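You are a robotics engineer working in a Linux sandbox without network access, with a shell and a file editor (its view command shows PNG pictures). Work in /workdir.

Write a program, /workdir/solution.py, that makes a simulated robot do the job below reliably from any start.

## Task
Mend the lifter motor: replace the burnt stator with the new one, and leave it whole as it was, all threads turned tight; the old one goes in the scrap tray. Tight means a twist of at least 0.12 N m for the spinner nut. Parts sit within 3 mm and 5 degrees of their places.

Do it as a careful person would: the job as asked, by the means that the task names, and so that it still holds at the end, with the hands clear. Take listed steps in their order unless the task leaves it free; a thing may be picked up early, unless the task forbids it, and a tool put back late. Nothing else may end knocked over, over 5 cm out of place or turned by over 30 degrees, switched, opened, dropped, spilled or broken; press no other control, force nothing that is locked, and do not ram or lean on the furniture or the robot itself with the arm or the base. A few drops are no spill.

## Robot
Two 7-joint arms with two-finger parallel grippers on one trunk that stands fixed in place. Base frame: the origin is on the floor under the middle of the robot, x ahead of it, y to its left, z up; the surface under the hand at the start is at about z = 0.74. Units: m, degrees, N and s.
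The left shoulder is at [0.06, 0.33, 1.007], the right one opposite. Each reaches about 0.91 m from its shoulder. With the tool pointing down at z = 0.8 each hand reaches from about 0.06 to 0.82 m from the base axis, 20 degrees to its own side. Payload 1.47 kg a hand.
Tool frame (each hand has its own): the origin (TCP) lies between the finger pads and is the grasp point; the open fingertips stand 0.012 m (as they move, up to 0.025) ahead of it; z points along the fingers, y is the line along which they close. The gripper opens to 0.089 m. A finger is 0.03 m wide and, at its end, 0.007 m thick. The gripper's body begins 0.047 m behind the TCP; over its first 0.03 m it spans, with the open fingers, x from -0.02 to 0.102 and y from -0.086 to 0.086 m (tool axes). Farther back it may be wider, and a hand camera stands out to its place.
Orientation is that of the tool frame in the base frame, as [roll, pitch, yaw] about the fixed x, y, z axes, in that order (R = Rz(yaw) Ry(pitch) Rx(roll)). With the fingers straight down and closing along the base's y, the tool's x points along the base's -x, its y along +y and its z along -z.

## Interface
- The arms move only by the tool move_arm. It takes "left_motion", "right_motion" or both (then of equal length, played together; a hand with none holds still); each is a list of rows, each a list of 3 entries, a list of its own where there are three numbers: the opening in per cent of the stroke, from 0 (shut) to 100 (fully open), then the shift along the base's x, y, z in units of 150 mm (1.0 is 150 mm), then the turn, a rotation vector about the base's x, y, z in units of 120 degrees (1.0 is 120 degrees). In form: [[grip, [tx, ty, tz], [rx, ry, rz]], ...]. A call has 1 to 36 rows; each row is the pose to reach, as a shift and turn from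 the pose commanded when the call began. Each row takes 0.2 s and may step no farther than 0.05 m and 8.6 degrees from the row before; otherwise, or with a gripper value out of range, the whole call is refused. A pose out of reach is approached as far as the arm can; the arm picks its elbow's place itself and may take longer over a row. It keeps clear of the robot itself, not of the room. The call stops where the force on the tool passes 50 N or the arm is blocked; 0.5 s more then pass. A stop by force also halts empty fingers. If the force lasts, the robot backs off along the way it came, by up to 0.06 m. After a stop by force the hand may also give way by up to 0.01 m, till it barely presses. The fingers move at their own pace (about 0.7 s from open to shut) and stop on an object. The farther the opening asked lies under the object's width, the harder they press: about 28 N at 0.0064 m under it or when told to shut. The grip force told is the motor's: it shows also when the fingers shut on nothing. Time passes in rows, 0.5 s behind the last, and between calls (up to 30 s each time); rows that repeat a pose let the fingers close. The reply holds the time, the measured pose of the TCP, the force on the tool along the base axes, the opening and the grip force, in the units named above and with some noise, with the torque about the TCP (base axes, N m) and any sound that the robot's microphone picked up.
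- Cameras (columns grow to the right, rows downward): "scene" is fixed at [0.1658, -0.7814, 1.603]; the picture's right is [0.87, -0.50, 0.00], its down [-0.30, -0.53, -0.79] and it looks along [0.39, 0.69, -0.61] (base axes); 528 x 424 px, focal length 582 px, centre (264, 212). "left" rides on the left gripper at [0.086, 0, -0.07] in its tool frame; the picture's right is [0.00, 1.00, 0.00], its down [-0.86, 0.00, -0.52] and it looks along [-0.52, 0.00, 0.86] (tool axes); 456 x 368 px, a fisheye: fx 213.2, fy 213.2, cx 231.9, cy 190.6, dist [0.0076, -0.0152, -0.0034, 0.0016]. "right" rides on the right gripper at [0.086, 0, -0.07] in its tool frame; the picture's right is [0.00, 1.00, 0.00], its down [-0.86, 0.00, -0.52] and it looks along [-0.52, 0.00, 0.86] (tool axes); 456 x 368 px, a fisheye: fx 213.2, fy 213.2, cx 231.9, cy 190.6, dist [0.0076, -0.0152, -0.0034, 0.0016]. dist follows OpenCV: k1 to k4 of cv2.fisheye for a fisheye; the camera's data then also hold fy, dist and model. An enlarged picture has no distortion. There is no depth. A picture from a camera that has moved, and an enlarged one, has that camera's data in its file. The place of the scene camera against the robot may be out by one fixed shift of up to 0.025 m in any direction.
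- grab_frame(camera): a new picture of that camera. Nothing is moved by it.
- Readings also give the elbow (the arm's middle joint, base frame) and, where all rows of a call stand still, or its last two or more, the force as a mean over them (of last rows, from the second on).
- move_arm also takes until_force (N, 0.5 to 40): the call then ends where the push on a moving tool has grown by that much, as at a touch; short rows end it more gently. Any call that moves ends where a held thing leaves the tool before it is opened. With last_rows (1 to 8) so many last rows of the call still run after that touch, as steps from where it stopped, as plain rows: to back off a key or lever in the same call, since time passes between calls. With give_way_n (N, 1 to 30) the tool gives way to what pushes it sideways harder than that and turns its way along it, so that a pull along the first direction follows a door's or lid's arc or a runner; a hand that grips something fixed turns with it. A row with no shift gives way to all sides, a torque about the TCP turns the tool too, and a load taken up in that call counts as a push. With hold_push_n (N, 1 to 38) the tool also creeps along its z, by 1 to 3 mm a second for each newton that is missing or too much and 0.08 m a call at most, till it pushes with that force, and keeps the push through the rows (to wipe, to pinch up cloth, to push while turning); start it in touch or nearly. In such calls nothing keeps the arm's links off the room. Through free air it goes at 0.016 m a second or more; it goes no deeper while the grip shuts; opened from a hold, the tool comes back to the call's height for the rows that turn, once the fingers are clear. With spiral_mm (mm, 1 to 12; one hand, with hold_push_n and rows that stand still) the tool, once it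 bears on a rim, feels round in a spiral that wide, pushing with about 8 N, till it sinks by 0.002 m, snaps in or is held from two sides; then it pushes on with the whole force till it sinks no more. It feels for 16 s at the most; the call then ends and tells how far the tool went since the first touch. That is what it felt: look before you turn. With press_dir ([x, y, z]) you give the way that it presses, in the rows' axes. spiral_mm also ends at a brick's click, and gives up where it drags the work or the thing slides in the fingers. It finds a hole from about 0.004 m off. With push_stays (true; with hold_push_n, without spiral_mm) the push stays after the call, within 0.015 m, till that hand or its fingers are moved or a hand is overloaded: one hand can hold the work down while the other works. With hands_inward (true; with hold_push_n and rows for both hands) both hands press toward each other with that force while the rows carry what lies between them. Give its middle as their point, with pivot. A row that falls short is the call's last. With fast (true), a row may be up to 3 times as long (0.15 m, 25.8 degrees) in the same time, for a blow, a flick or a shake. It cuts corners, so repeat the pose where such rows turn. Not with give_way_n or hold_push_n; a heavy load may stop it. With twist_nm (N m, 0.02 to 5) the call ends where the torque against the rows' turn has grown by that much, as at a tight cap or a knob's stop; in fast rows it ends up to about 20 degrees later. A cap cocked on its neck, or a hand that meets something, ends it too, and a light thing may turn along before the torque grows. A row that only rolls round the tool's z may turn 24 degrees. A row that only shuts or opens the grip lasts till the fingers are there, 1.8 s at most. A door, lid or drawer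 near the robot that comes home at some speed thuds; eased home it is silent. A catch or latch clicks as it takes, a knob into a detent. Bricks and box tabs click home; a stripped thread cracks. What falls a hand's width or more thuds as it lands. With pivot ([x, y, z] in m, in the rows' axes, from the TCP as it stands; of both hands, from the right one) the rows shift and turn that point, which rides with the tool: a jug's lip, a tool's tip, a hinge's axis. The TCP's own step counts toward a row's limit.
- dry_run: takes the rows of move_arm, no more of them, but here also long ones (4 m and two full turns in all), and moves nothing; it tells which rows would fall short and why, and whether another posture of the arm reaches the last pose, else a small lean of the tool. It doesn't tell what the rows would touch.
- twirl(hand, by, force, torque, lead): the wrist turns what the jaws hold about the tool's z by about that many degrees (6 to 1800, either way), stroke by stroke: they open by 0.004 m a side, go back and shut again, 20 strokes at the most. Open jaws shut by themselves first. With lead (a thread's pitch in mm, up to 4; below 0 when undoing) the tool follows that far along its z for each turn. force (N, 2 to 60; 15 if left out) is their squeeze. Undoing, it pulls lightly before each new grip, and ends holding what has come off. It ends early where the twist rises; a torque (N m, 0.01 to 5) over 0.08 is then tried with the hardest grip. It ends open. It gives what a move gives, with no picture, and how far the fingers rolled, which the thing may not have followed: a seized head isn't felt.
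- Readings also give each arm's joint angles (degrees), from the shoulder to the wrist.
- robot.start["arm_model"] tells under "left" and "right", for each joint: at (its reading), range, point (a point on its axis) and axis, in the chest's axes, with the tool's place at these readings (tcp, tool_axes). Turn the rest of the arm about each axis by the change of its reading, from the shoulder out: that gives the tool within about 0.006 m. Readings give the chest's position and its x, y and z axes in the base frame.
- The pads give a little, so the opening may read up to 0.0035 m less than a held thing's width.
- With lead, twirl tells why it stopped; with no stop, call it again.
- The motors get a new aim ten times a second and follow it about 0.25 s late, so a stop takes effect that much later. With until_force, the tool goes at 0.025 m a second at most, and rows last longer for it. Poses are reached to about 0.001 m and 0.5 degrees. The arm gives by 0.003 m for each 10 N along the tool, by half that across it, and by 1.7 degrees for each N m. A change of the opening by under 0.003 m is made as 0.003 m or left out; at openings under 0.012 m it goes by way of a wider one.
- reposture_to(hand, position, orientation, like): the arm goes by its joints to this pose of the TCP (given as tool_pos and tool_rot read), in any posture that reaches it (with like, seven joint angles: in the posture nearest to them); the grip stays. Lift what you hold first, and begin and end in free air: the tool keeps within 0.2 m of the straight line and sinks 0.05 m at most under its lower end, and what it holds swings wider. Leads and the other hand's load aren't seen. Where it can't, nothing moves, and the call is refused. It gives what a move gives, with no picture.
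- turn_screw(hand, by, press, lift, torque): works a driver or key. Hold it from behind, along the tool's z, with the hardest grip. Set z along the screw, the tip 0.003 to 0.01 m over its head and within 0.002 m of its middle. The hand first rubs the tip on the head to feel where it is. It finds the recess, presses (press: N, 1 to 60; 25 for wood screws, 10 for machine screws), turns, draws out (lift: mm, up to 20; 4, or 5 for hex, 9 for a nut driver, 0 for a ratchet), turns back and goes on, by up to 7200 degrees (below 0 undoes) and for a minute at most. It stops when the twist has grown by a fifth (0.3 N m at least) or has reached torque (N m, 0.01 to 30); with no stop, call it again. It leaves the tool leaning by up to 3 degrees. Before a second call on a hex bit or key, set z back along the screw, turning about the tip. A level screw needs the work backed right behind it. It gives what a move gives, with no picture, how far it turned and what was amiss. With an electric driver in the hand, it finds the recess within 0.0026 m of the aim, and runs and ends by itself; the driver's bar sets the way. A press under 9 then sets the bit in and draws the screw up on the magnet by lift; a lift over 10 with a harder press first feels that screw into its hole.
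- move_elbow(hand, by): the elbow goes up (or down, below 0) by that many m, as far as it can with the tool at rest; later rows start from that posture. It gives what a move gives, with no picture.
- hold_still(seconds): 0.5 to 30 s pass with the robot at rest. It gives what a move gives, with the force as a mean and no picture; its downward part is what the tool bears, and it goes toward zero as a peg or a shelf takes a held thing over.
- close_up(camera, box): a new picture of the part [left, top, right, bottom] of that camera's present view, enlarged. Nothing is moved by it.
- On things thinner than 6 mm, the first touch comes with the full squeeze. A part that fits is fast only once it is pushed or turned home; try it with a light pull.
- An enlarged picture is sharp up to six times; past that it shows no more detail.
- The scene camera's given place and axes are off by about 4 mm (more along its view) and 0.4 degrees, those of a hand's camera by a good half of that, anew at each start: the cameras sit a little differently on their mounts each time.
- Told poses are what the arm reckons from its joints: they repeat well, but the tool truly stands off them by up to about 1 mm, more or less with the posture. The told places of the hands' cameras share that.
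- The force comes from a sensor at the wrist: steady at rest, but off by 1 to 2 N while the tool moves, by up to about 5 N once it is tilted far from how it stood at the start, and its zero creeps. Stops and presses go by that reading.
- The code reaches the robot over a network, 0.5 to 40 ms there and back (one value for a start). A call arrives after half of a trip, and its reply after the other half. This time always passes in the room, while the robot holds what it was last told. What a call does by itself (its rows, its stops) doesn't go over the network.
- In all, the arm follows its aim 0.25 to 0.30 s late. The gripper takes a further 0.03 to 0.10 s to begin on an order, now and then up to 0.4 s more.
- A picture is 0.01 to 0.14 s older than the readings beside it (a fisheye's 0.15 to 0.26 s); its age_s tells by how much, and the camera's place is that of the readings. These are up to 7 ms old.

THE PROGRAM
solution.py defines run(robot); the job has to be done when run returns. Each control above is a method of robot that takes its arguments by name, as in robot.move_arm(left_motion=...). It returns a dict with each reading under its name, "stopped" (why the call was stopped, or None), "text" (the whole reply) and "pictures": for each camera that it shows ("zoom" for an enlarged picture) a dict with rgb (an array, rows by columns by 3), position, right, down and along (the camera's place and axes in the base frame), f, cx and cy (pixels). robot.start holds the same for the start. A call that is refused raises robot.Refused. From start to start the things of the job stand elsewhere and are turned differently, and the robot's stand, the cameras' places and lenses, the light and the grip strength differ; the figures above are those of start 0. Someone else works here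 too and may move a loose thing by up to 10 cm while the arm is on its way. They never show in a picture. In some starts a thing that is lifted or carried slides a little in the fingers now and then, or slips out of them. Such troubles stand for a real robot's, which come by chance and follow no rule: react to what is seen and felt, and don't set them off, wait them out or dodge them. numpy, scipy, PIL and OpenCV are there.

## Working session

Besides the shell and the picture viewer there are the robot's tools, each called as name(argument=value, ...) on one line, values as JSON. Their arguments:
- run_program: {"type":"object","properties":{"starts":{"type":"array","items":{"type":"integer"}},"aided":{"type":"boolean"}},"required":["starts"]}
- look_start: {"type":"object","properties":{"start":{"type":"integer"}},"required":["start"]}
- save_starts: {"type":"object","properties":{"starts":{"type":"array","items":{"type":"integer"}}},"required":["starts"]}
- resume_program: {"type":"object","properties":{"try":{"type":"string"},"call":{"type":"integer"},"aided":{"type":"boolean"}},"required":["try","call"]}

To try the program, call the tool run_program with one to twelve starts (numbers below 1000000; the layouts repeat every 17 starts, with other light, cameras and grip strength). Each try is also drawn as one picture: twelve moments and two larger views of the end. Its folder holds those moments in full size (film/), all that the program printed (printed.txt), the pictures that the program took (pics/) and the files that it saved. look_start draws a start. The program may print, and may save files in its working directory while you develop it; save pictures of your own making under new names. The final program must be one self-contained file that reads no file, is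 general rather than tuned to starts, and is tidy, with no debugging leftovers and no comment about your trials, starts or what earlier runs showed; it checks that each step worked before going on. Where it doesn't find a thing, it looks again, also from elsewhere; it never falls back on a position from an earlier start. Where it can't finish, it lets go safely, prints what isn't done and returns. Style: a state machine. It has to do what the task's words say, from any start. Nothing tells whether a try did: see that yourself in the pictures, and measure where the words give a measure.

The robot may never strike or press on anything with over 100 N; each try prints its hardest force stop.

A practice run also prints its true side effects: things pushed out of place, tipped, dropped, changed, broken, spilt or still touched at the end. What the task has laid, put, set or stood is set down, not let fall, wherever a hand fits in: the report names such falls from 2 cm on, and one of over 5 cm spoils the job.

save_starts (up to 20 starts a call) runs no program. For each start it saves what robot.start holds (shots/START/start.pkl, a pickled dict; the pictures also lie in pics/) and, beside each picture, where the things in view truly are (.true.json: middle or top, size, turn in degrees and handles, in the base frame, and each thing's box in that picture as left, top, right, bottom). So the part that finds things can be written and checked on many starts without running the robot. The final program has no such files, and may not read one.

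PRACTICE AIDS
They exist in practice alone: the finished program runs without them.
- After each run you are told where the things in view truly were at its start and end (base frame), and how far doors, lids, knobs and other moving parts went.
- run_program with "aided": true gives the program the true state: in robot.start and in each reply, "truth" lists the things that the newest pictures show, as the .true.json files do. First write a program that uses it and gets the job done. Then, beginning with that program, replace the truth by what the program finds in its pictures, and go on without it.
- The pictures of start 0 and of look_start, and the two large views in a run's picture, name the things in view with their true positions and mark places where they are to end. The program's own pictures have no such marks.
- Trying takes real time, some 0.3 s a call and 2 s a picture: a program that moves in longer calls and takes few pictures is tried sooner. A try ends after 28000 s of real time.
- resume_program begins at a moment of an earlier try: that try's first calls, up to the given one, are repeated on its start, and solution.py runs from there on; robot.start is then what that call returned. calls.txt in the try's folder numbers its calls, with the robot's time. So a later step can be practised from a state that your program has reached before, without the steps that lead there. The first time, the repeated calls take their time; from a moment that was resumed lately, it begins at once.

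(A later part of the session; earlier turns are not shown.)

```bash
cd /workdir && cat sol/f_work.py
```

```text
# ----------------------------------------------------------------------------- the worker

# A part in a hand; pose is in the tool's frame, stance as in a plan.
Hold = namedtuple("Hold", "arm part pose stance")

SEARCH_POINTS = np.array([(0, 0, 0), (0, -0.17, 0), (0, 0.17, 0), (-0.17, 0, 0), (0, -0.32, 0),
                          (0, 0.32, 0), (-0.17, -0.25, 0), (-0.17, 0.25, 0)])
WORK_AREA = Pose((0.66, 0.05, 0.75))
LIKELY, SURE = 0.75, 1.0  # the support of a sighting, over the part's clarity


def variants(part, pose, tilts=(0,)):
    """Guesses at a part's pose, tilted and turned about its middle."""
    return [part.turned(pose, turn(tilt * toward(way)) @ turn(spin * pose.axis))
            for tilt in tilts for way in np.arange(0.0, 360.0, 20 if tilt > FALLEN else 40 if tilt else 360)
            for spin in part.spins]


def likeliest(fits, margin):
    """The first of some fits, the simplest, that is within margin of the best one."""
    best = max(fit.support for fit in fits)
    return next(fit for fit in fits if fit.support >= best - margin)


class Worker:
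    """Looks for parts, takes them up and lays them down."""

    def __init__(self, robot):
        self.rig = Rig(robot)
        self.arms = [Arm(self.rig, side) for side in ("left", "right")]
        self.bench = Bench()
        self.hold = None
        self.helper = None
        self.tare = 0.0

    # --- moving

    def nearest(self, point):
        return min(self.arms, key=lambda arm: norm(point - arm.shoulder))

    def above(self, pose):
        return self.bench.above(pose) if self.bench.motor else pose

    def travel(self, arm, goal):
        """Take a hand over everything to above goal, once the other one is out of the way."""
        for other in self.arms:
            if other not in (arm, self.helper) and goal is not arm.home:
                self.travel(other, other.home)
        arm.move(self.above(arm.aim))
        arm.move(self.above(goal))

    def lower(self, arm, goal):
        """Come down to goal, where nothing should be."""
        if arm.feel(goal, 6, step=4 * MM):
            raise Trouble(f"the {arm.side} hand was stopped on its way down")

    # --- looking

    def hover(self, point, height, arm=None):
        """Bring a camera to look down on a point; tells its arm."""
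        arm = arm or self.nearest(point)
        heading = arm.outward(point)
        vantage = Pose(point + height * (UP - 0.57 * toward(heading)), tool_rot(heading, 25))
        vantage += max(0.4 - (vantage.pos - arm.shoulder) @ toward(heading), 0.0) * toward(heading)
        while arm.slack(self.above(vantage)) < 0.02:
            vantage += -0.01 * toward(heading)
        arm.opening = STROKE
        self.travel(arm, vantage)
        return arm

    def overlook(self, point, arm=None):
        """A wide view of the table about a point."""
        return self.hover(point, 0.23, arm).look(point, 0.45)

    def approach_motor(self):
        """Bring a hand over the motor, which its camera then sees aslant; tells its arm."""
        seat = self.bench.seat(NUT)
        arm = self.nearest(seat.pos)
        arm.opening = STROKE
        self.travel(arm, Pose(seat.pos + 0.05 * UP, tool_rot(arm.outward(seat.pos))))
        return arm

    def balance_colours(self, arm):
        """Take the camera's colour cast from the grey board."""
        board = self.bench.board()
        view = self.overlook(board.pos, arm)
        grid = itertools.product(*np.linspace(-0.9 * BOARD_HALF, 0.9 * BOARD_HALF, 15).T, [0.0])
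        arm.balance = arm.balance * view.balance(board(list(grid)))

    def sight(self, arm, part, guesses, radius):
        """Measure a loose part that may lie within radius of one of the guesses; tells how sure that is."""
        if guesses[0].tilt > INVERTED:
            pose, certainty = self.sight(arm, part, [part.flipped(guess) for guess in guesses], radius)
            return part.flipped(pose), certainty
        size = part.length if part is TRAY else np.hypot(part.width, part.height)
        view = arm.look(guesses[0].raised(part.height / 2).pos, size + 2 * radius + 0.01)
        spin = 8 if part in (BELL, TRAY) else 0
        spread = np.array([0.003, 0.003, 0.005, 8, 8, spin])
        free = max((match(part.outline, view, list(group), radius, spread)
                    for _, group in itertools.groupby(guesses, lambda guess: round(guess.tilt))),
                   key=lambda fit: fit.support)
        level = part.at_rest(free.pose)
        middle, stance = level.raised(part.height / 2).pos, part.stance(level.rot)
        height = self.bench.floor(middle) + stance.raised(part.height / 2).pos[2]
        grounded = level + (view.hit(view.project(middle), height) - middle)
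        swing = 8 if level.tilt > FALLEN else spin
        fits = [refine(part.outline, [view], pose, np.array([0.003, 0.003, rise, 0, 0, swing]), np.eye(3))
                for pose, rise in ((grounded, 0.0002), (level, 0.004))]
        fits.append(free)
        pose = likeliest(fits[:1] + [fit for fit in fits if not self.bench.sunk(part, fit.pose)], 0.08).pose
        certainty = part.has_colour(view, pose) * max(fit.support for fit in fits) / part.clarity
        if pose.tilt > FALLEN:
            certainty *= 0.88  # a side view has few edges, so other things match it more easily
            pose = Pose(pose.pos, turn(azimuth(pose.axis) * UP) @ turn(pose.tilt * Y))
        elif part in (NEW, BURNT):
            pose = teeth(view, pose)
        elif part is PROPELLER and certainty > LIKELY:
            pose = self.blades(arm, pose)
        return pose, certainty

    def inverted(self, arm, part, pose):
        """Whether a flat part shows the bevel of its underside."""
        if not part.bevel or pose.tilt > FALLEN:
            return False
        bevel = Outline([rim(part.bevel, part.height / MM, ANY, count=60)])
        view = arm.look(pose.raised(part.height).pos, 0.04)
        return refine(bevel, [view], pose, np.array([0.0001] * 2 + [0] * 4), spans=(3, 3)).support > 0.2

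    def blades(self, arm, hub):
        """The propeller's pose, turned by the least angle that puts its tips on its x axis."""
        middle = hub.raised(PROPELLER.height / 2).pos
        tips = bearing(arm.look(middle, 0.24), PROPELLER.colour, middle, (0.07, 0.097), 180)
        return Pose(hub.pos, turn(wrap(tips - hub.yaw, 180) * UP) @ hub.rot)

    def candidates(self, view, part):
        """Rough poses of what may be the part: near the board, and no picture on the leaflet."""
        board, rise = self.bench.board(), min(part.height / 2, 0.012)
        for pose in patches(view, part, board.pos[2] + rise, self.bench.on_boom if part is BURNT else None):
            ahead, aside, _ = board.inverse()(pose.pos) / [*BOARD_HALF, 1.0]
            if -2.3 < ahead < 1.1 and abs(aside) < 2.0:
                middle = view.hit(view.project(pose.pos), self.bench.floor(pose.pos) + rise)
                yield Pose(middle - rise * UP, pose.rot)

    def sightings(self, part):
        """Fly over the table, and measure each thing that has the part's colour."""
        tried = []
        for point in self.bench.board()(SEARCH_POINTS):
            for rough in itertools.islice(self.candidates(self.overlook(point), part), 4):
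                if all(norm(rough.pos - place) > 0.008 for place in tried):
                    tried.append(rough.pos)
                    arm = self.hover(rough.pos, 0.13 if part is TRAY else 0.1)
                    guesses = variants(part, rough, (0, 18, 36) + part.rests[1:])
                    pose, certainty = self.sight(arm, part, guesses, 0.02)
                    if certainty > LIKELY:
                        yield part.flipped(pose) if self.inverted(arm, part, pose) else pose, certainty

    def find(self, part):
        """Search for a part: on the motor, if it could have fallen there, and then on the table."""
        bench = self.bench
        bench.forget(part)
        fits_next = part in OLD_BUILD[len(bench.mounted):][:1] + NEW_BUILD[len(bench.mounted):][:1]
        if fits_next and self.measure_seat(self.approach_motor(), part):
            return
        best = 0.0
        for pose, certainty in self.sightings(part):
            if certainty > best:
                bench.loose[part], best = pose, certainty
            if best > SURE:
                return
        if not best:
            raise Trouble(f"the {part.name} is nowhere to be seen")

    def strays(self):
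        """Look the board over; tells the parts that are no longer where they were."""
        view = self.overlook(self.bench.board().pos)
        middles = {part: pose.raised(part.height / 2).pos for part, pose in self.bench.loose.items()}
        return [part for part, middle in middles.items()
                if all(norm((rough.pos - middle)[:2]) > 0.015 for rough in patches(view, part, middle[2]))]

    def find_motor(self):
        """Search for the bell; the board under it and the boom's dark end give the motor's yaw."""
        for point in WORK_AREA(SEARCH_POINTS):
            arm = self.nearest(point)
            for rough in patches(self.overlook(point), BELL, point[2] + 0.045)[:3]:
                guesses = variants(BELL, Pose(rough.pos - 0.015 * UP))
                spread = np.array([0.003, 0.003, 0.004, 0, 0, 8])
                bell = match(BELL_OUTLINE, arm.look(rough.pos, 0.11), guesses, 0.028, spread)
                if bell.support < 0.3:
                    continue
                seat = bell.pose.raised(-BELL.seat).pos
                view = self.overlook(seat + BOARD_TOP * UP)
                guesses = [Pose(seat, turn(yaw * UP)) for yaw in range(0, 180, 6)]
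                board = match(BOARD_OUTLINE, view, guesses, 0.008, np.array([0.003] * 3 + [0, 0, 8]))
                if board.support > 0.25:
                    ends = [Pose(seat, turn(flip * UP) @ board.pose.rot) for flip in (0, 180)]
                    dark = ring(0.008, 0.0)[None] + 0.125 * Y
                    self.bench.motor = max(ends, key=lambda end: view.shows(SOOT, end(dark)).sum())
                    return
        raise Trouble("the motor is nowhere to be seen")

    def measure_motor(self, arm):
        """Measure the motor's axis by the best mark that it now shows."""
        bench = self.bench
        part = next((part for part in (BELL, NEW, BURNT) if part in bench.mounted), None)
        outline, guesses = POST_OUTLINE, [bench.motor]
        if part:
            outline, guesses = part.outline, variants(part, bench.seat(part))
        view = arm.look(bench.motor.pos + 0.015 * UP, 0.075)
        spread = np.array([0.003, 0.003, 0.003, 1, 1, 8 if part is BELL else 0])
        pose, support = match(outline, view, guesses, 0.012, spread)
        if support < 0.3:
            raise Trouble("the motor is not where it was")
        bench.motor = Pose(pose.raised(-part.seat if part else 0.0).pos, bench.motor.rot)
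        if part:
            bench.yaws[part] = (pose if part is BELL else teeth(view, pose)).yaw - bench.motor.yaw

    def measure_seat(self, arm, part):
        """See whether a part is on the motor's axis: on its seat, or stuck above it."""
        bench = self.bench
        bench.forget(part)
        seat = bench.motor @ Pose(part.seat * UP, turn(bench.yaws[part] * UP))
        view = arm.look(seat.raised(part.height / 2 + 0.003).pos, np.hypot(part.width, part.height) + 0.03)
        spread = np.array([0.0003, 0.0003, 0.003, 0, 0, 8 if part is BELL else 0])
        pose, support = max((refine(part.outline, [view], guess.raised(rise), spread)
                             for guess in variants(part, seat) for rise in np.arange(0, 13, 1.5) * MM),
                            key=lambda fit: fit.support)
        rise = pose.pos[2] - seat.pos[2]
        if support < 0.42 or rise < -0.0025:
            return False
        if part is PROPELLER:
            pose = self.blades(arm, pose)
        if part is NUT:
            bench.slackness = rise
        bench.yaws[part] = pose.yaw - bench.motor.yaw
        if rise < {NUT: 0.009, BELL: 0.005}.get(part, 0.0025):
            bench.mounted.append(part)
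        else:
            bench.loose[part] = pose
        return True

    def measure(self, arm, part):
        """Measure a part that the hand is about to take, or to lay something in."""
        bench = self.bench
        expected = bench.pose(part)
        if part in bench.mounted:
            self.measure_motor(arm)
            if part is PROPELLER:
                bench.yaws[part] = self.blades(arm, bench.seat(part)).yaw - bench.motor.yaw
            if part is NUT and not self.measure_seat(arm, part):
                raise Trouble("the nut is not on the shaft")
            return bench.seat(part)
        tilts = (0, 12) if expected.tilt > FALLEN else (0,)  # one side view leaves the tilt in doubt
        pose, certainty = self.sight(arm, part, variants(part, expected, tilts), 0.012)
        if certainty < LIKELY:
            bench.forget(part)
            raise Trouble(f"the {part.name} is no longer where it was")
        bench.loose[part] = pose
        return pose

    def measure_hold(self):
        """Measure how the part sits in the fingers, where it may have slid down or turned."""
        self.check_hold()
        arm, part, pose, _ = self.hold
        view = arm.look((arm.pose @ pose).raised(part.height / 2).pos + -0.004 * UP,
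                        np.hypot(part.width, part.height) + 0.025)
        level = turn(heading_of(view.tool.rot) * UP)
        guesses = [view.tool @ pose + -sag * UP for sag in np.arange(0, 13, 1.5) * MM]
        spin = 3 if part is BELL else 0
        firm, sagged, turned = np.array([(0.002, 0.0003, 0, 0, 0, spin), (0.0005, 0.0003, 0.002, 0, 0, spin),
                                         (0.003, 0.001, 0.002, 0, 6, spin)])
        pitched = [part.turned(guess, turn(pitch * level[:, 1])) for guess in guesses[::2] for pitch in (0, -10, 10)]
        slid = max((refine(part.outline, [view], guess, sagged, level) for guess in guesses),
                   key=lambda fit: fit.support)
        fit = likeliest([refine(part.outline, [view], guesses[0], firm, level), slid], 0.07)
        fit = likeliest([fit, match(part.outline, view, pitched, 0.006, turned, level)], 0.15)
        if fit.support > 0.4:
            self.hold = self.hold._replace(pose=view.tool.inverse() @ fit.pose)
        return fit.support > 0.4

    # --- handling

    def aim_at(self, part, plan):
        """Measure a part; tells the tool pose for the planned grip, if that still holds good."""
        tool = self.measure(plan.arm, part) @ plan.grip
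        if self.bench.room(part, tool) < 0.5 * MM or norm(turn_of(tool.rot @ plan.arm.aim.rot.T)) > 20:
            raise Trouble(f"the {part.name} lies otherwise than it seemed")
        return tool

    def reach(self, part, plan):
        """Bring the open fingers to both sides of a part."""
        arm = plan.arm
        tool = self.bench.pose(part) @ plan.grip
        self.bench.missed[part].append(heading_of(tool.rot))
        arm.opening = part.width + FINGER_PLAY
        self.travel(arm, tool + 0.035 * UP)
        self.tare = arm.load
        tool = self.aim_at(part, plan)
        way = unit(UP - tool.rot[2, 1] * tool.rot[:, 1])
        arm.move(tool + way * (arm.aim.pos[2] - tool.pos[2]) / way[2])
        if part in self.bench.loose and self.bench.in_view(part, tool(arm.mount.pos) + 0.03 * way):
            self.lower(arm, tool + 0.03 * way)
            tool = self.aim_at(part, plan)
            arm.move(tool + 0.03 * way)
        if arm.feel(tool, 4, step=2.5 * MM) and (arm.pose.pos - tool.pos) @ way > 2.5 * MM:
            raise Trouble(f"the fingers did not get down beside the {part.name}")
        self.bench.missed[part].clear()

    def grasp(self, part, plan):
        """Shut the fingers on a part."""
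        arm = plan.arm
        arm.grip(0.0)
        if not arm.holds(part.width):
            self.bench.loose.pop(part, None)
            raise Trouble(f"the fingers did not get hold of the {part.name}")
        return Hold(arm, part, plan.grip.inverse(), plan.stance)

    def snagged(self, arm, part):
        """Whether the motor hangs on a gripped part; it is then let down again."""
        if not arm.holds(part.width) or arm.load - self.tare < 1.2:
            return False
        arm.feel(arm.aim + -0.03 * UP, 4)
        return True

    def lift(self, hold):
        """Lift a gripped part clear of where it was."""
        arm, part = hold[:2]
        mounted = part in self.bench.mounted
        clear = self.above(arm.aim)
        self.bench.forget(part)
        self.hold = hold
        if mounted:
            arm.feel(arm.aim + 0.008 * UP, 8, step=4 * MM)
            if self.snagged(arm, part):
                self.hold = None
                raise Trouble(f"the motor came up with the {part.name}")
        self.check_hold()
        arm.move(clear, step=0.008 if mounted else 0.04)
        self.check_hold()

    def choose(self, part, arms, styles):
        plan = self.bench.plan(part, arms, styles)
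        if plan is None:
            raise Trouble(f"no hand has room to take the {part.name}")
        return plan

    def take(self, part, plan):
        self.reach(part, plan)
        self.lift(self.grasp(part, plan))

    def check_hold(self):
        arm, part = self.hold[:2]
        if not arm.holds(part.width):
            self.hold = None
            raise Trouble(f"the {part.name} slipped out of the fingers")

    def tool_for(self, target):
        """The tool pose that has the held part at target."""
        return target @ self.hold.pose.inverse()

    def stand_back(self, target, back, aside):
        """Hover off target, so that the camera sees it past the held part."""
        arm, tool = self.hold.arm, self.tool_for(target)
        side = tool.rot[:, 1] * np.sign(tool.rot[:, 1] @ (arm.shoulder - tool.pos))
        self.travel(arm, tool + (aside * side - back * toward(heading_of(tool.rot))))

    def release(self):
        """Open the fingers; tells where the part was left."""
        arm, part, pose, _ = self.hold
        left = arm.pose @ pose
        self.hold = None
        arm.grip(part.width + FINGER_PLAY)
        return left

    def set_down(self, target):
        """Lower the held part until it is felt to stand on something, and let it go."""
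        arm, part = self.hold[:2]
        self.travel(arm, self.tool_for(target))
        self.lower(arm, self.tool_for(target) + 0.022 * UP)
        if target.tilt < FALLEN:
            self.measure_hold()
        touched = arm.feel(self.tool_for(target) + -0.01 * UP, 3)
        self.check_hold()
        if not touched or arm.pose.pos[2] > self.tool_for(target).pos[2] + 0.012:
            raise Trouble(f"the {part.name} did not come down where it should")
        self.bench.loose[part] = self.release()
        arm.move(self.above(arm.aim))

    def park(self):
        """Lay the held part on a free place of the board."""
        bench, part = self.bench, self.hold.part
        bound_for = bench.loose.get(TRAY, bench.motor) if part is BURNT else bench.motor
        spots = bench.spots(part, self.nearest(bound_for.pos))
        for batch in np.array_split(np.array(spots[::2], object), len(spots) // 12 + 1):
            options = [bench.best_turn(self.hold, spot) for spot in batch]
            cost, target = min(options, key=lambda option: option[0], default=(np.inf, None))
            if np.isfinite(cost):
                self.set_down(target)
                if target.tilt < INVERTED:
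                    bench.loose[part] = part.at_rest(bench.loose[part])
                return
        raise Trouble(f"there is no room to lay the {part.name} down")

    def let_down(self):
        """The last resort: lower the held part where it is until it touches, and let it go."""
        arm = self.hold.arm
        arm.feel(Pose([*arm.aim.pos[:2], self.bench.floor(arm.aim.pos)], arm.aim.rot), 3, step=4 * MM)
        self.release()
        arm.move(self.above(arm.aim))
```

```bash
cd /workdir && cat sol/g_job.py
```

```text
# ----------------------------------------------------------------------------- the job

class State(Enum):
    SURVEY = "find the motor"
    REVIEW = "look the board over"
    SEARCH = "find the {}"
    RIGHT = "stand the {} up"
    SHOVE = "push the {} into the open"
    UNSCREW = "unscrew the {}"
    LIFT_OFF = "lift off the {}"
    PULL_OFF = "pull off the {}"
    SCRAP = "lay the {} in the scrap tray"
    FIT = "fit the {}"
    SNAP = "snap the {} home"
    TIGHTEN = "tighten the {}"
    INSPECT = "inspect the work"
    DONE = "done"


ATTEMPTS = 8
BELL_TOP = 0.0178
THREAD_PITCH = 0.001
THREAD_LENGTH = 0.006
TIGHTENING_TORQUE = 0.2
NUDGES = MM * np.array([(0, 0, 0), (1.2, 0, 0), (-1.2, 0, 0), (0, 1.2, 0), (0, -1.2, 0),
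                        (2.4, 0, 0), (-2.4, 0, 0)])


class Job(Worker):
    """The state machine. What is known of the bench decides which state comes next."""

    def __init__(self, robot):
        super().__init__(robot)
        self.done = set()
        self.propeller_yaw = None
        self.handlers = {
            State.SURVEY: self.survey, State.REVIEW: self.review, State.SEARCH: self.find,
            State.RIGHT: self.right, State.SHOVE: self.shove, State.UNSCREW: self.unscrew,
            State.LIFT_OFF: self.lift_off, State.PULL_OFF: self.pull_off, State.SCRAP: self.scrap,
            State.FIT: self.fit, State.SNAP: self.snap, State.TIGHTEN: self.tighten, State.INSPECT: self.inspect}

    def step(self):
        """The step of the repair that is due, and the part that it is about."""
        mounted = self.bench.mounted
        if BURNT in mounted[:-1]:
            return {NUT: State.UNSCREW, BELL: State.PULL_OFF}.get(mounted[-1], State.LIFT_OFF), mounted[-1]
        if State.SCRAP not in self.done:
            return State.SCRAP, BURNT
        if BELL in mounted and State.SNAP not in self.done:
            return State.SNAP, BELL
        if mounted[-1:] == [PROPELLER] and abs(wrap(self.bench.yaws[PROPELLER] - self.propeller_yaw, 180)) > 3.5:
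            return State.LIFT_OFF, PROPELLER
        if len(mounted) < len(NEW_BUILD):
            return State.FIT, NEW_BUILD[len(mounted)]
        return next((state for state in (State.TIGHTEN, State.INSPECT) if state not in self.done), State.DONE), NUT

    def due(self):
        """The next state: the step that is due, or what has to be put right before it."""
        bench = self.bench
        if State.SURVEY not in self.done:
            return State.SURVEY, BELL
        state, part = self.step()
        if state is not State.DONE and State.REVIEW not in self.done:
            return State.REVIEW, part
        for other, pose in bench.loose.items():
            if pose.pos[2] > bench.motor.pos[2] + 0.01:  # it has come to lie on the motor
                state, part = State.LIFT_OFF, other
        for needed in (part, TRAY) if state is State.SCRAP else (part,):
            if not bench.knows(needed):
                return State.SEARCH, needed
        if part in bench.loose:
            fallen = bench.loose[part].tilt > FALLEN
            plan = bench.righting(part, self.arms) if fallen else bench.plan(part, self.arms, ANY_STYLE)
            if not plan and not (part is BURNT and bench.in_tray(part)):
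                return State.SHOVE, part
            if plan and fallen:
                return State.RIGHT, part
        return state, part

    def run(self):
        attempts = Counter()
        state, part = self.due()
        while state is not State.DONE and attempts[state, part] < ATTEMPTS:
            attempts[state, part] += state is not State.REVIEW
            self.done.discard(State.REVIEW)
            try:
                self.handlers[state](part)
            except Trouble as trouble:
                print(f"Setback while trying to {state.value.format(part.name)}: {trouble}.")
                self.recover()
            self.relax()
            state, part = self.due()
        for arm in self.arms:
            with suppress(Trouble):
                self.travel(arm, arm.home)
        if state is State.DONE:
            print("The motor is mended, and the burnt stator lies in the scrap tray.")
        else:
            print(f"Not done: could not {state.value.format(part.name)}, nor do what follows.")

    def recover(self):
        """Free the hands: lift them clear, and lay down what is still held."""
        with suppress(Trouble):
            if self.hold:
                self.check_hold()
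        for arm in sorted(self.arms, key=lambda arm: arm is self.helper):
            with suppress(Trouble):
                if not (self.hold and self.hold.arm is arm) and arm.opening < arm.gap - 3 * MM:
                    arm.grip(arm.gap + FINGER_PLAY)
                arm.move(self.above(arm.aim))
        self.helper = None
        for lay_down in (self.park, self.park, self.park, self.let_down):
            self.relax()
            with suppress(Trouble):
                if self.hold:
                    lay_down()

    def relax(self):
        for arm in self.arms:
            with suppress(Trouble):
                if arm.cramped:
                    arm.relax()

    # --- the states

    def survey(self, _):
        for arm in self.arms:
            self.travel(arm, arm.home)
            arm.calibrate()
        self.find_motor()
        for arm in sorted(self.arms, key=lambda arm: arm is self.nearest(self.bench.motor.pos)):
            self.balance_colours(arm)
        self.bench.yaws[PROPELLER] = 90.0
        self.measure(self.approach_motor(), PROPELLER)
        self.propeller_yaw = self.bench.yaws[PROPELLER]
        self.done.add(State.SURVEY)

    def review(self, _):
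        """Search for all that has been moved, or has not been seen since it was lost."""
        self.done.add(State.REVIEW)
        wanted = NEW_BUILD + [TRAY] + ([] if State.SCRAP in self.done else [BURNT])
        for part in self.strays() + [part for part in wanted if not self.bench.knows(part)]:
            with suppress(Trouble):
                self.find(part)

    def right(self, part):
        self.take(part, self.bench.righting(part, self.arms))
        self.park()

    def shove(self, part):
        """Stroke a part into the open, and have it searched for again."""
        stroke = self.bench.way_out(part, self.arms)
        self.bench.forget(part)
        if stroke is None:
            raise Trouble("no hand has room to push it")
        arm, start, shift = stroke
        arm.opening = 0.0
        self.travel(arm, start + 0.03 * UP)
        self.lower(arm, start + 0.006 * UP)
        arm.feel(start + -0.0025 * UP, 3, step=MM)
        arm.feel(arm.aim + shift, 6, step=2.5 * MM)
        arm.move(arm.aim + 0.003 * (UP - unit(shift)))
        arm.move(self.above(arm.aim))

    def unscrew(self, nut):
        """Twirling with lead pulls at the nut, which can lift the boom: that is for the last turn."""
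        for _ in range(6):
            plan = self.choose(nut, self.arms, CENTRED)
            self.reach(nut, plan)
            arm, turns = plan.arm, (THREAD_LENGTH - self.bench.slackness) / THREAD_PITCH
            if turns > 1.3:
                arm.twirl(by=-360 * min(turns - 0.5, 3), force=30, torque=0.6)
                continue
            if turns < 0.3:  # a nut that merely sits on its thread clings to it, so it is run on first
                arm.twirl(by=540, force=30, lead=THREAD_PITCH / MM)
            reply = arm.twirl(by=-900, force=30, lead=-THREAD_PITCH / MM)
            if "come off" in (reply["stopped"] or ""):
                hold = self.grasp(nut, plan)
                if not self.snagged(arm, nut):
                    self.lift(hold)
                    return self.park()
                arm.grip(nut.width + FINGER_PLAY)
        raise Trouble("it does not come off its thread")

    def lift_off(self, part):
        self.take(part, self.choose(part, self.arms, ANY_STYLE))
        self.park()

    def pull_off(self, bell):
        """The bell is snapped on and the boom lies loose, so the other hand holds the boom down."""
        bench = self.bench
        helper = self.nearest(bench.motor(Y))
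        puller = next(arm for arm in self.arms if arm is not helper)
        rot = turn(-30 * bench.motor.rot[:, 0]) @ tool_rot(bench.board().yaw)
        press = Pose((0, 0.072, -0.002), bench.motor.rot.T @ rot).raised(-fingertip(0.0))
        helper.opening = STROKE
        self.travel(helper, bench.motor @ press)
        self.measure_motor(helper)
        helper.grip(0.0)
        helper.move(self.above(bench.motor @ press))
        self.lower(helper, bench.motor @ press + 0.008 * UP)
        if not helper.feel(bench.motor @ press + -0.006 * UP, 4):
            raise Trouble("the boom is not felt")
        helper.play([helper.aim + -0.009 * UP])
        self.helper = helper
        plan = self.choose(bell, [puller], [(45, 0.0)])
        self.reach(bell, plan)
        hold = self.grasp(bell, plan)
        puller.feel(puller.aim + 0.014 * UP, 35, step=0.8 * MM)
        self.lift(hold)
        self.helper = None
        helper.move(helper.aim + 0.06 * (UP + 0.6 * bench.motor.rot[:, 1]))
        self.park()

    def scrap(self, stator):
        bench = self.bench
        plan = bench.plan(stator, self.arms, ANY_STYLE, bench.loose[TRAY].raised(TRAY_FLOOR))
        if plan is None and bench.in_tray(stator):
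            bench.forget(stator)
            return self.done.add(State.SCRAP)
        if plan is None:
            return self.lift_off(stator)
        self.take(stator, plan)
        self.stand_back(bench.loose[TRAY].raised(TRAY_FLOOR) @ Pose((0, 0, 0), turn(plan.turn * UP)), 0.05, 0.0)
        floor = self.measure(plan.arm, TRAY).raised(TRAY_FLOOR)
        cost, target = bench.best_turn(self.hold, floor)
        if not np.isfinite(cost):
            raise Trouble("the hand has no room in the tray")
        self.set_down(target)
        bench.forget(stator)
        self.done.add(State.SCRAP)

    def fit(self, part):
        bench = self.bench
        if part is NEW:
            bench.yaws[part] = bench.yaws[BURNT]
        if part is PROPELLER:
            bench.yaws[part] = self.propeller_yaw
        bench.slackness = THREAD_LENGTH
        period = {NUT: 15, NEW: 30}.get(part, 360)
        plan = bench.plan(part, self.arms, CENTRED if part is NUT else ANY_STYLE, bench.seat(part), period)
        if plan is None:
            return self.lift_off(part)
        self.take(part, plan)
        arm = plan.arm
        bench.yaws[part] += plan.turn
        self.stand_back(bench.seat(part), 0.02, 0.04)
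        self.measure_motor(arm)
        self.slide_on()
        if part is NUT:
            arm.twirl(by=720, force=30, lead=THREAD_PITCH / MM)
        self.release()
        bench.mounted.append(part)
        arm.move(self.above(arm.aim))
        self.measure_seat(arm, part)
        if part not in bench.mounted:
            raise Trouble("it is not seen on its seat")

    def slide_on(self):
        """Lower the held part over the post or shaft, feeling round if it lands on the top."""
        arm, part = self.hold[:2]
        seat = self.bench.seat(part)
        entry = self.bench.top() - seat.pos[2] + 0.003
        arm.move(self.above(self.tool_for(seat)))
        for nudge in NUDGES @ turn(heading_of(arm.aim.rot) * UP).T:
            if not self.measure_hold() or part is NUT and not self.can_twirl():
                raise Trouble("it sits badly in the fingers")
            arm.move(self.tool_for(seat) + nudge + entry * UP)
            arm.feel(self.tool_for(seat) + nudge + -0.012 * UP, 7, step=1.2 * MM)
            self.check_hold()
            if self.is_down(seat) or self.measure_hold() and self.is_down(seat):
                return
            arm.move(Pose([*arm.aim.pos[:2], self.tool_for(seat).pos[2] + entry], arm.aim.rot))
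        raise Trouble("it does not slide on")

    def can_twirl(self):
        """Whether the held part is straight in the fingers, and they reach down to its wall."""
        _, part, pose, _ = self.hold
        return pose.tilt > 176 and pose.pos[2] - fingertip(part.width) < part.wall.max() - 0.004

    def is_down(self, seat):
        return self.hold.arm.pose.pos[2] - self.tool_for(seat).pos[2] < 0.004

    def snap(self, bell):
        """The bell would slip in a grip, so the fingertips push on it, astride its collar."""
        bench = self.bench
        arm = self.nearest(bench.motor.pos)
        arm.opening = 0.023
        push = Pose(BELL_TOP * UP, tool_rot(arm.outward(bench.motor.pos))).raised(-fingertip(arm.opening))
        self.travel(arm, push + bench.seat(bell).pos + 0.04 * UP)
        push += self.measure(arm, bell).pos
        arm.move(push + 0.035 * UP)
        if not arm.feel(push + -0.012 * UP, 4, step=2.5 * MM) or arm.pose.pos[2] > push.pos[2] + 0.005:
            raise Trouble("the fingertips do not come down on it")
        for force in (26, 36):
            arm.press(force)
            if "snap" in self.rig.heard.rpartition("pop")[2]:
                return self.done.add(State.SNAP)
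        raise Trouble("no snap is heard")

    def tighten(self, nut):
        for _ in range(5):
            plan = self.choose(nut, self.arms, CENTRED)
            self.reach(nut, plan)
            reply = plan.arm.twirl(by=1080, force=30, lead=THREAD_PITCH / MM, torque=TIGHTENING_TORQUE)
            if "torque asked for" in (reply["stopped"] or ""):
                return self.done.add(State.TIGHTEN)
        raise Trouble("the twist does not rise")

    def inspect(self, nut):
        """See that the tight nut is down on the washer, and that the tray holds the burnt stator."""
        bench = self.bench
        self.measure(self.approach_motor(), nut)
        if bench.slackness > 1.5 * MM:
            self.done.remove(State.TIGHTEN)
            self.unscrew(nut)
            raise Trouble("the nut stuck fast above its seat")
        tray = bench.loose.get(TRAY)
        if tray:
            floor = np.array(list(itertools.product(np.linspace(-0.04, 0.04, 21), np.linspace(-0.03, 0.03, 15), [0.01])))
            view = self.hover(tray.pos, 0.13).look(tray.pos, 0.12)
            if view.shows(SOOT, tray(floor)[None]).mean() < 0.08:
                self.done.remove(State.SCRAP)
                raise Trouble("the burnt stator is not in the tray")
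        self.done.add(State.INSPECT)


def run(robot):
    Job(robot).run()
```

```bash
cd /workdir && cat sol/b_vis.py sol/a_geo.py
```

```text
# ----------------------------------------------------------------------------- vision

# Weights of R, G and B whose sum falls when an edge is crossed outward. ANY takes any edge.
BLUE, RED = np.array([(-1, 0, 1), (1, -1.3, 0.3)], float)
LIGHT, STEEL, DARK = np.array([(0.33, 0.33, 0.33), (0, 0, 1), (-1, 0, 0)], float)
ANY = np.zeros(3)
# Where an edge is seen from: how far out, and how far up, the face beside it looks.
ALL, NEAR, FAR, TOP, UNDER = (0, 0), (1, 0), (-1, 0), (0, 1), (0, -1)

Colour = namedtuple("Colour", "hue spread saturation brightness")
Edge = namedtuple("Edge", "points tangents outward tints facing")
Fit = namedtuple("Fit", "pose support")


class View:
    """An enlarged picture with its pinhole camera and the pose of the hand that took it."""

    def __init__(self, picture, eye, tool, balance=1.0):
        self.eye, self.tool = eye, tool
        self.axes = np.array([picture["right"], picture["down"], picture["along"]], float)
        self.focal = picture["f"]
        self.centre = np.array([picture["cx"], picture["cy"]])
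        rgb = (picture["rgb"] * np.asarray(balance)).astype(np.float32)
        gain = 200.0 / max(float(np.percentile(rgb.max(axis=2), 90)), 80.0)
        self.rgb = cv2.GaussianBlur(gain * rgb, (0, 0), 1.0)
        self.size = np.array(rgb.shape[1::-1])

    def project(self, points):
        local = (points - self.eye) @ self.axes.T
        return self.centre + self.focal * local[..., :2] / local[..., 2:]

    def hit(self, pixel, height):
        """Where the ray through a pixel meets a level plane."""
        ray = np.append((np.array(pixel) - self.centre) / self.focal, 1.0) @ self.axes
        return self.eye + ray * (height - self.eye[2]) / ray[2]

    def scale(self, point):
        """Pixels per metre at that point."""
        return self.focal / ((point - self.eye) @ self.axes[2])

    def contains(self, pixels):
        return np.all((pixels > 1) & (pixels < self.size - 2), axis=-1)

    def balance(self, points):
        """Make grey what most of the points show; tells the gains."""
        pixels = self.project(points)
        grey = np.median(sample(self.rgb, pixels[None])[0, self.contains(pixels)], axis=0) + 1.0
        self.rgb *= grey.mean() / grey
        return grey.mean() / grey

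    def shows(self, colour, points):
        """Whether the picture has that colour at each of a grid of points."""
        pixels = self.project(points)
        hue, saturation, value = cv2.split(cv2.cvtColor(sample(self.rgb, pixels), cv2.COLOR_RGB2HSV))
        return ((np.abs(wrap(hue - colour.hue)) <= colour.spread) & (saturation >= colour.saturation)
                & (value <= colour.brightness) & self.contains(pixels))

    def slopes(self, points, normals):
        """How fast each point's image runs along its normal as the point moves."""
        local = (points - self.eye) @ self.axes.T
        radial = -np.sum(normals * local[:, :2], axis=1) / local[:, 2]
        return self.focal / local[:, 2:] * np.column_stack([normals, radial]) @ self.axes


def sample(image, pixels):
    pixels = pixels.astype(np.float32)
    return cv2.remap(image, pixels[..., 0], pixels[..., 1], cv2.INTER_LINEAR,
                     borderMode=cv2.BORDER_REPLICATE)


def edge(points, tangents, outward, tint, side=ALL):
    return Edge(*np.broadcast_arrays(points * MM, tangents, outward, tint, side[0] * outward + side[1] * UP))


def ring(radius, height, count=180):
    return radius * toward(np.arange(count) * 360.0 / count) + height * UP


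def rim(radius, height, tint, side=TOP, count=40, centre=0.0):
    outward = ring(1.0, 0.0, count)
    points = ring(radius, height, count) + centre
    return edge(points, np.cross(UP, outward), outward, tint, side)


def line(start, end, outward, tint, count=12):
    points = np.linspace(start, end, count)
    return edge(points, unit(points[-1] - points[0]), np.array(outward, float), tint)


def silhouette(view, cloud, count=90):
    """Evenly spaced points round the image of a convex body, and their outward normals."""
    pixels = view.project(cloud)
    corners = cv2.convexHull(pixels.astype(np.float32), returnPoints=False)[:, 0]
    corners = np.append(corners, corners[0])
    sides = np.diff(pixels[corners], axis=0)
    way = np.append(0.0, np.cumsum(norm(sides)))
    stops = (np.arange(count) + 0.5) * way[-1] / count
    points = np.column_stack([np.interp(stops, way, column) for column in cloud[corners].T])
    return points, unit(sides[np.searchsorted(way, stops) - 1, ::-1] * [1, -1])


class Outline:
    """What a thing shows in a picture: the silhouette of its convex hull, and edges on it."""

    def __init__(self, edges=(), hull=(), tint=ANY):
        self.edges = Edge(*map(np.concatenate, zip(*edges))) if edges else None
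        self.hull = np.concatenate(hull) * MM if hull else None
        self.tint = tint

    def trace(self, pose, view):
        """Points of the outline in the room, with their image normals and their tints."""
        pieces = []
        if self.hull is not None:
            points, normals = silhouette(view, pose(self.hull))
            pieces.append((points, normals, np.tile(self.tint, (len(points), 1))))
        if self.edges is not None:
            edges = self.edges
            sight = unit(pose.inverse()(view.eye) - edges.points.mean(axis=0))
            seen = edges.facing @ sight >= 0.1 * norm(edges.facing) + 0.3 * np.abs(edges.facing[:, 2])
            points = pose(edges.points[seen])
            tangents, outward = (
                view.project(points + 0.1 * MM * way[seen] @ pose.rot.T) - view.project(points)
                for way in (edges.tangents, edges.outward))
            normals = unit(tangents[:, ::-1] * [1, -1])
            normals *= np.sign(np.sum(normals * outward, axis=1))[:, None]
            pieces.append((points, normals, edges.tints[seen]))
        return [np.concatenate(column) for column in zip(*pieces)]


def contrast(gradients, tints):
    """Strength of the expected kind of edge, from outward colour gradients (n, k, 3)."""
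    tinted = -np.einsum("nkc,nc->nk", gradients, tints)
    return np.where(tints.any(axis=1)[:, None], tinted, 0.6 * norm(gradients))


def find_edges(view, pixels, normals, tints, span):
    """Offset along each normal to the best edge within span pixels, and whether there is one."""
    steps = np.arange(-span, span + 0.1, 0.5)
    colours = sample(view.rgb, pixels[:, None] + steps[:, None] * normals[:, None])
    strength = contrast(np.gradient(colours, 0.5, axis=1), tints)
    before, middle, after = strength[:, :-2], strength[:, 1:-1], strength[:, 2:]
    peaks = (middle >= before) & (middle > after) & (middle > 2.0)
    merit = peaks * np.sqrt(np.abs(middle)) * np.exp(-(steps[1:-1] / span) ** 2)
    best = np.arange(len(pixels)), np.argmax(merit, axis=1)
    bend = np.minimum(before[best] - 2 * middle[best] + after[best], -1e-6)
    offsets = steps[1:-1][best[1]] + 0.25 * np.clip((before[best] - after[best]) / bend, -1, 1)
    return offsets, peaks[best] & view.contains(pixels)


def slide(outline, view, guesses, radius):
    """Slide each guessed pose across the picture to where its outline matches; best first."""
    span = radius * view.scale(guesses[0].pos)
    pitch = max(span / 16, 1.5)
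    steps = np.arange(-span, span + 0.1, pitch)
    shifts = np.array(list(itertools.product(steps, steps)))
    soft = cv2.GaussianBlur(view.rgb, (0, 0), max(0.7 * pitch, 1.5))
    down, right = np.gradient(soft * max(0.7 * pitch, 1.5), axis=(0, 1))
    found = []
    for pose in guesses:
        points, normals, tints = (column[::2] for column in outline.trace(pose, view))
        pixels = view.project(points)[:, None] + shifts
        gradients = (sample(right, pixels) * normals[:, None, :1]
                     + sample(down, pixels) * normals[:, None, 1:])
        scores = np.mean(np.tanh(contrast(gradients, tints) / 12) * view.contains(pixels), axis=0)
        middle = points.mean(axis=0)
        moved = view.hit(view.project(middle) + shifts[np.argmax(scores)], middle[2])
        found.append((scores.max(), pose + (moved - middle)))
    return [pose for _, pose in sorted(found, key=lambda pair: -pair[0])]


def refine(outline, views, guess, spread, axes=None, spans=(10, 7, 5, 4, 3, 3)):
    """Fit a pose to the edges. spread: expected error along, then about, axes or the guess's."""
    frame = np.kron(np.eye(2), guess.rot if axes is None else axes)
    spread = np.concatenate([spread[:3], np.radians(spread[3:])]) + 1e-7
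    prior = frame @ np.diag(spread ** -2.0) @ frame.T
    pose, support = guess, 0.0
    for span in spans:
        rows, misses, matched = [], [], []
        for view in views:
            points, normals, tints = outline.trace(pose, view)
            offsets, found = find_edges(view, view.project(points), normals, tints, span)
            slopes = view.slopes(points, normals)
            rows.append(np.hstack([slopes, np.cross(points - pose.pos, slopes)])[found])
            misses.append(offsets[found])
            matched.append(found & (np.abs(offsets) < 1.5))
        rows, misses = np.concatenate(rows), np.concatenate(misses)
        support = sum(map(np.sum, matched)) / max(sum(map(len, matched)), 60)
        drift = np.append(pose.pos - guess.pos, np.radians(turn_of(pose.rot @ guess.rot.T)))
        step = np.zeros(6)
        for _ in range(4):
            weights = 0.25 / (1 + ((misses - rows @ step) / (0.3 * span)) ** 2)
            step = np.linalg.solve(rows.T * weights @ rows + prior,
                                   rows.T * weights @ misses - prior @ drift)
        pose = Pose(pose.pos + step[:3], turn(np.degrees(step[3:])) @ pose.rot)
    return Fit(pose, support)


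def match(outline, view, guesses, radius, spread, axes=None, tries=4):
    """The best fit of an outline that lies within radius of one of the guessed poses."""
    starts = slide(outline, view, guesses, radius)[:tries]
    return max((refine(outline, [view], pose, spread, axes) for pose in starts),
               key=lambda fit: fit.support)


def patches(view, part, level, ignore=None):
    """Rough poses of the patches of a part's colour on a level plane, the likeliest first."""
    cell = 1.5 * MM
    columns, rows = np.meshgrid(np.arange(400), np.arange(400))
    corner = view.hit(view.centre, level) - 200 * cell * (X + Y)
    points = corner + cell * np.dstack([columns, rows, 0 * rows])
    mask = view.shows(part.colour, points)
    if ignore:
        mask &= ~ignore(points)

    def morph(image, operation, size):
        disc = cv2.getStructuringElement(cv2.MORPH_ELLIPSE, (int(size / cell) | 1,) * 2)
        return cv2.morphologyEx(image.astype(np.uint8), operation, disc)

    too_wide = morph(morph(mask, cv2.MORPH_OPEN, part.patch), cv2.MORPH_DILATE, 12 * MM)
    mask = morph(mask & (too_wide == 0), cv2.MORPH_CLOSE, 16 * MM)
    found = []
    for contour in cv2.findContours(mask, cv2.RETR_EXTERNAL, cv2.CHAIN_APPROX_SIMPLE)[0]:
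        middle, size, angle = cv2.minAreaRect(contour)
        misfit = norm(np.log((np.sort(size) + 1) * cell / [part.width, part.length]))
        yaw = angle if size[0] > size[1] else angle + 90.0
        found.append((misfit, Pose(corner + cell * np.append(middle, 0.0), turn(yaw * UP))))
    return [pose for misfit, pose in sorted(found, key=lambda pair: pair[0]) if misfit < 1.4]


def bearing(view, colour, centre, radii, period):
    """The azimuth in which a colour runs out from centre."""
    angles = np.arange(360.0)
    rays = centre + np.linspace(*radii, 30)[:, None, None] * toward(angles)
    cover = view.shows(colour, rays).reshape(-1, period).mean(axis=0)
    offsets = wrap(angles[:period] - angles[:period, None], period)
    peak = np.argmax(np.exp(-(offsets / 6.0) ** 2) @ cover)
    weights = cover * (np.abs(offsets[peak]) < period / 12 + 5)
    return angles[peak] + weights @ offsets[peak] / (weights.sum() + 1e-9)


def teeth(view, pose):
    """A stator's pose, turned by the least angle that puts a tooth on its x axis."""
    angles = np.arange(0.0, 360.0, 2.0)
    shades = sample(view.rgb, view.project(pose(0.0125 * toward(angles) + 0.013 * UP))[None])[0, :, 0]
    phase = np.angle(shades @ np.exp(12j * np.radians(angles)), deg=True) / 12
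    return pose @ Pose((0, 0, 0), turn(phase * UP))
"""Mend the lifter motor: strip it, swap the burnt stator for the new one, build it up again.

The job is a state machine (class Job). Every thing is measured by fitting its outline to
enlarged pictures of the hands' cameras, just before it is touched and again once it is held.
Lengths are in metres (the parts' drawings in millimetres), angles in degrees.
"""
import itertools
from collections import Counter, namedtuple
from contextlib import suppress
from enum import Enum

import cv2
import numpy as np
from scipy.spatial.transform import Rotation

MM = 0.001
X, Y, UP = np.eye(3)


class Trouble(Exception):
    """A step did not work out; its state may be tried again."""


# ----------------------------------------------------------------------------- geometry

def norm(vectors):
    return np.linalg.norm(vectors, axis=-1)


def unit(vectors):
    return vectors / (norm(vectors)[..., None] + 1e-12)


def wrap(angle, period=360.0):
    return (angle + period / 2) % period - period / 2


def toward(angle):
    """The level unit vector(s) with that azimuth."""
    angle = np.radians(angle)
    return np.stack([np.cos(angle), np.sin(angle), 0.0 * angle], axis=-1)


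def azimuth(vector):
    return np.degrees(np.arctan2(vector[1], vector[0]))


def angle_between(a, b):
    return np.degrees(np.arctan2(norm(np.cross(a, b)), a @ b))


def turn(vector):
    """The rotation matrix of a rotation vector."""
    return Rotation.from_rotvec(vector, degrees=True).as_matrix()


def turn_of(matrix):
    return Rotation.from_matrix(matrix).as_rotvec(degrees=True)


def align(a, b):
    """The smallest rotation that takes direction a to direction b."""
    pivot = np.cross(a, b)
    return turn(angle_between(a, b) * (unit(pivot) if norm(pivot) > 1e-9 else X))


class Pose:
    """A frame. A part's has its origin amid its underside and z along its axis."""

    def __init__(self, pos, rot=np.eye(3)):
        self.pos = np.array(pos, float)
        self.rot = rot

    def __call__(self, points):
        return self.pos + np.asarray(points) @ self.rot.T

    def __matmul__(self, other):
        return Pose(self(other.pos), self.rot @ other.rot)

    def __add__(self, shift):
        return Pose(self.pos + shift, self.rot)

    def inverse(self):
        return Pose(-self.rot.T @ self.pos, self.rot.T)

    def raised(self, height):
        return self + height * self.axis

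    def upright(self):
        return Pose(self.pos, align(self.axis, UP) @ self.rot)

    @property
    def axis(self):
        return self.rot[:, 2]

    @property
    def tilt(self):
        return angle_between(self.axis, UP)

    @property
    def yaw(self):
        return azimuth(self.upright().rot[:, 0])
```

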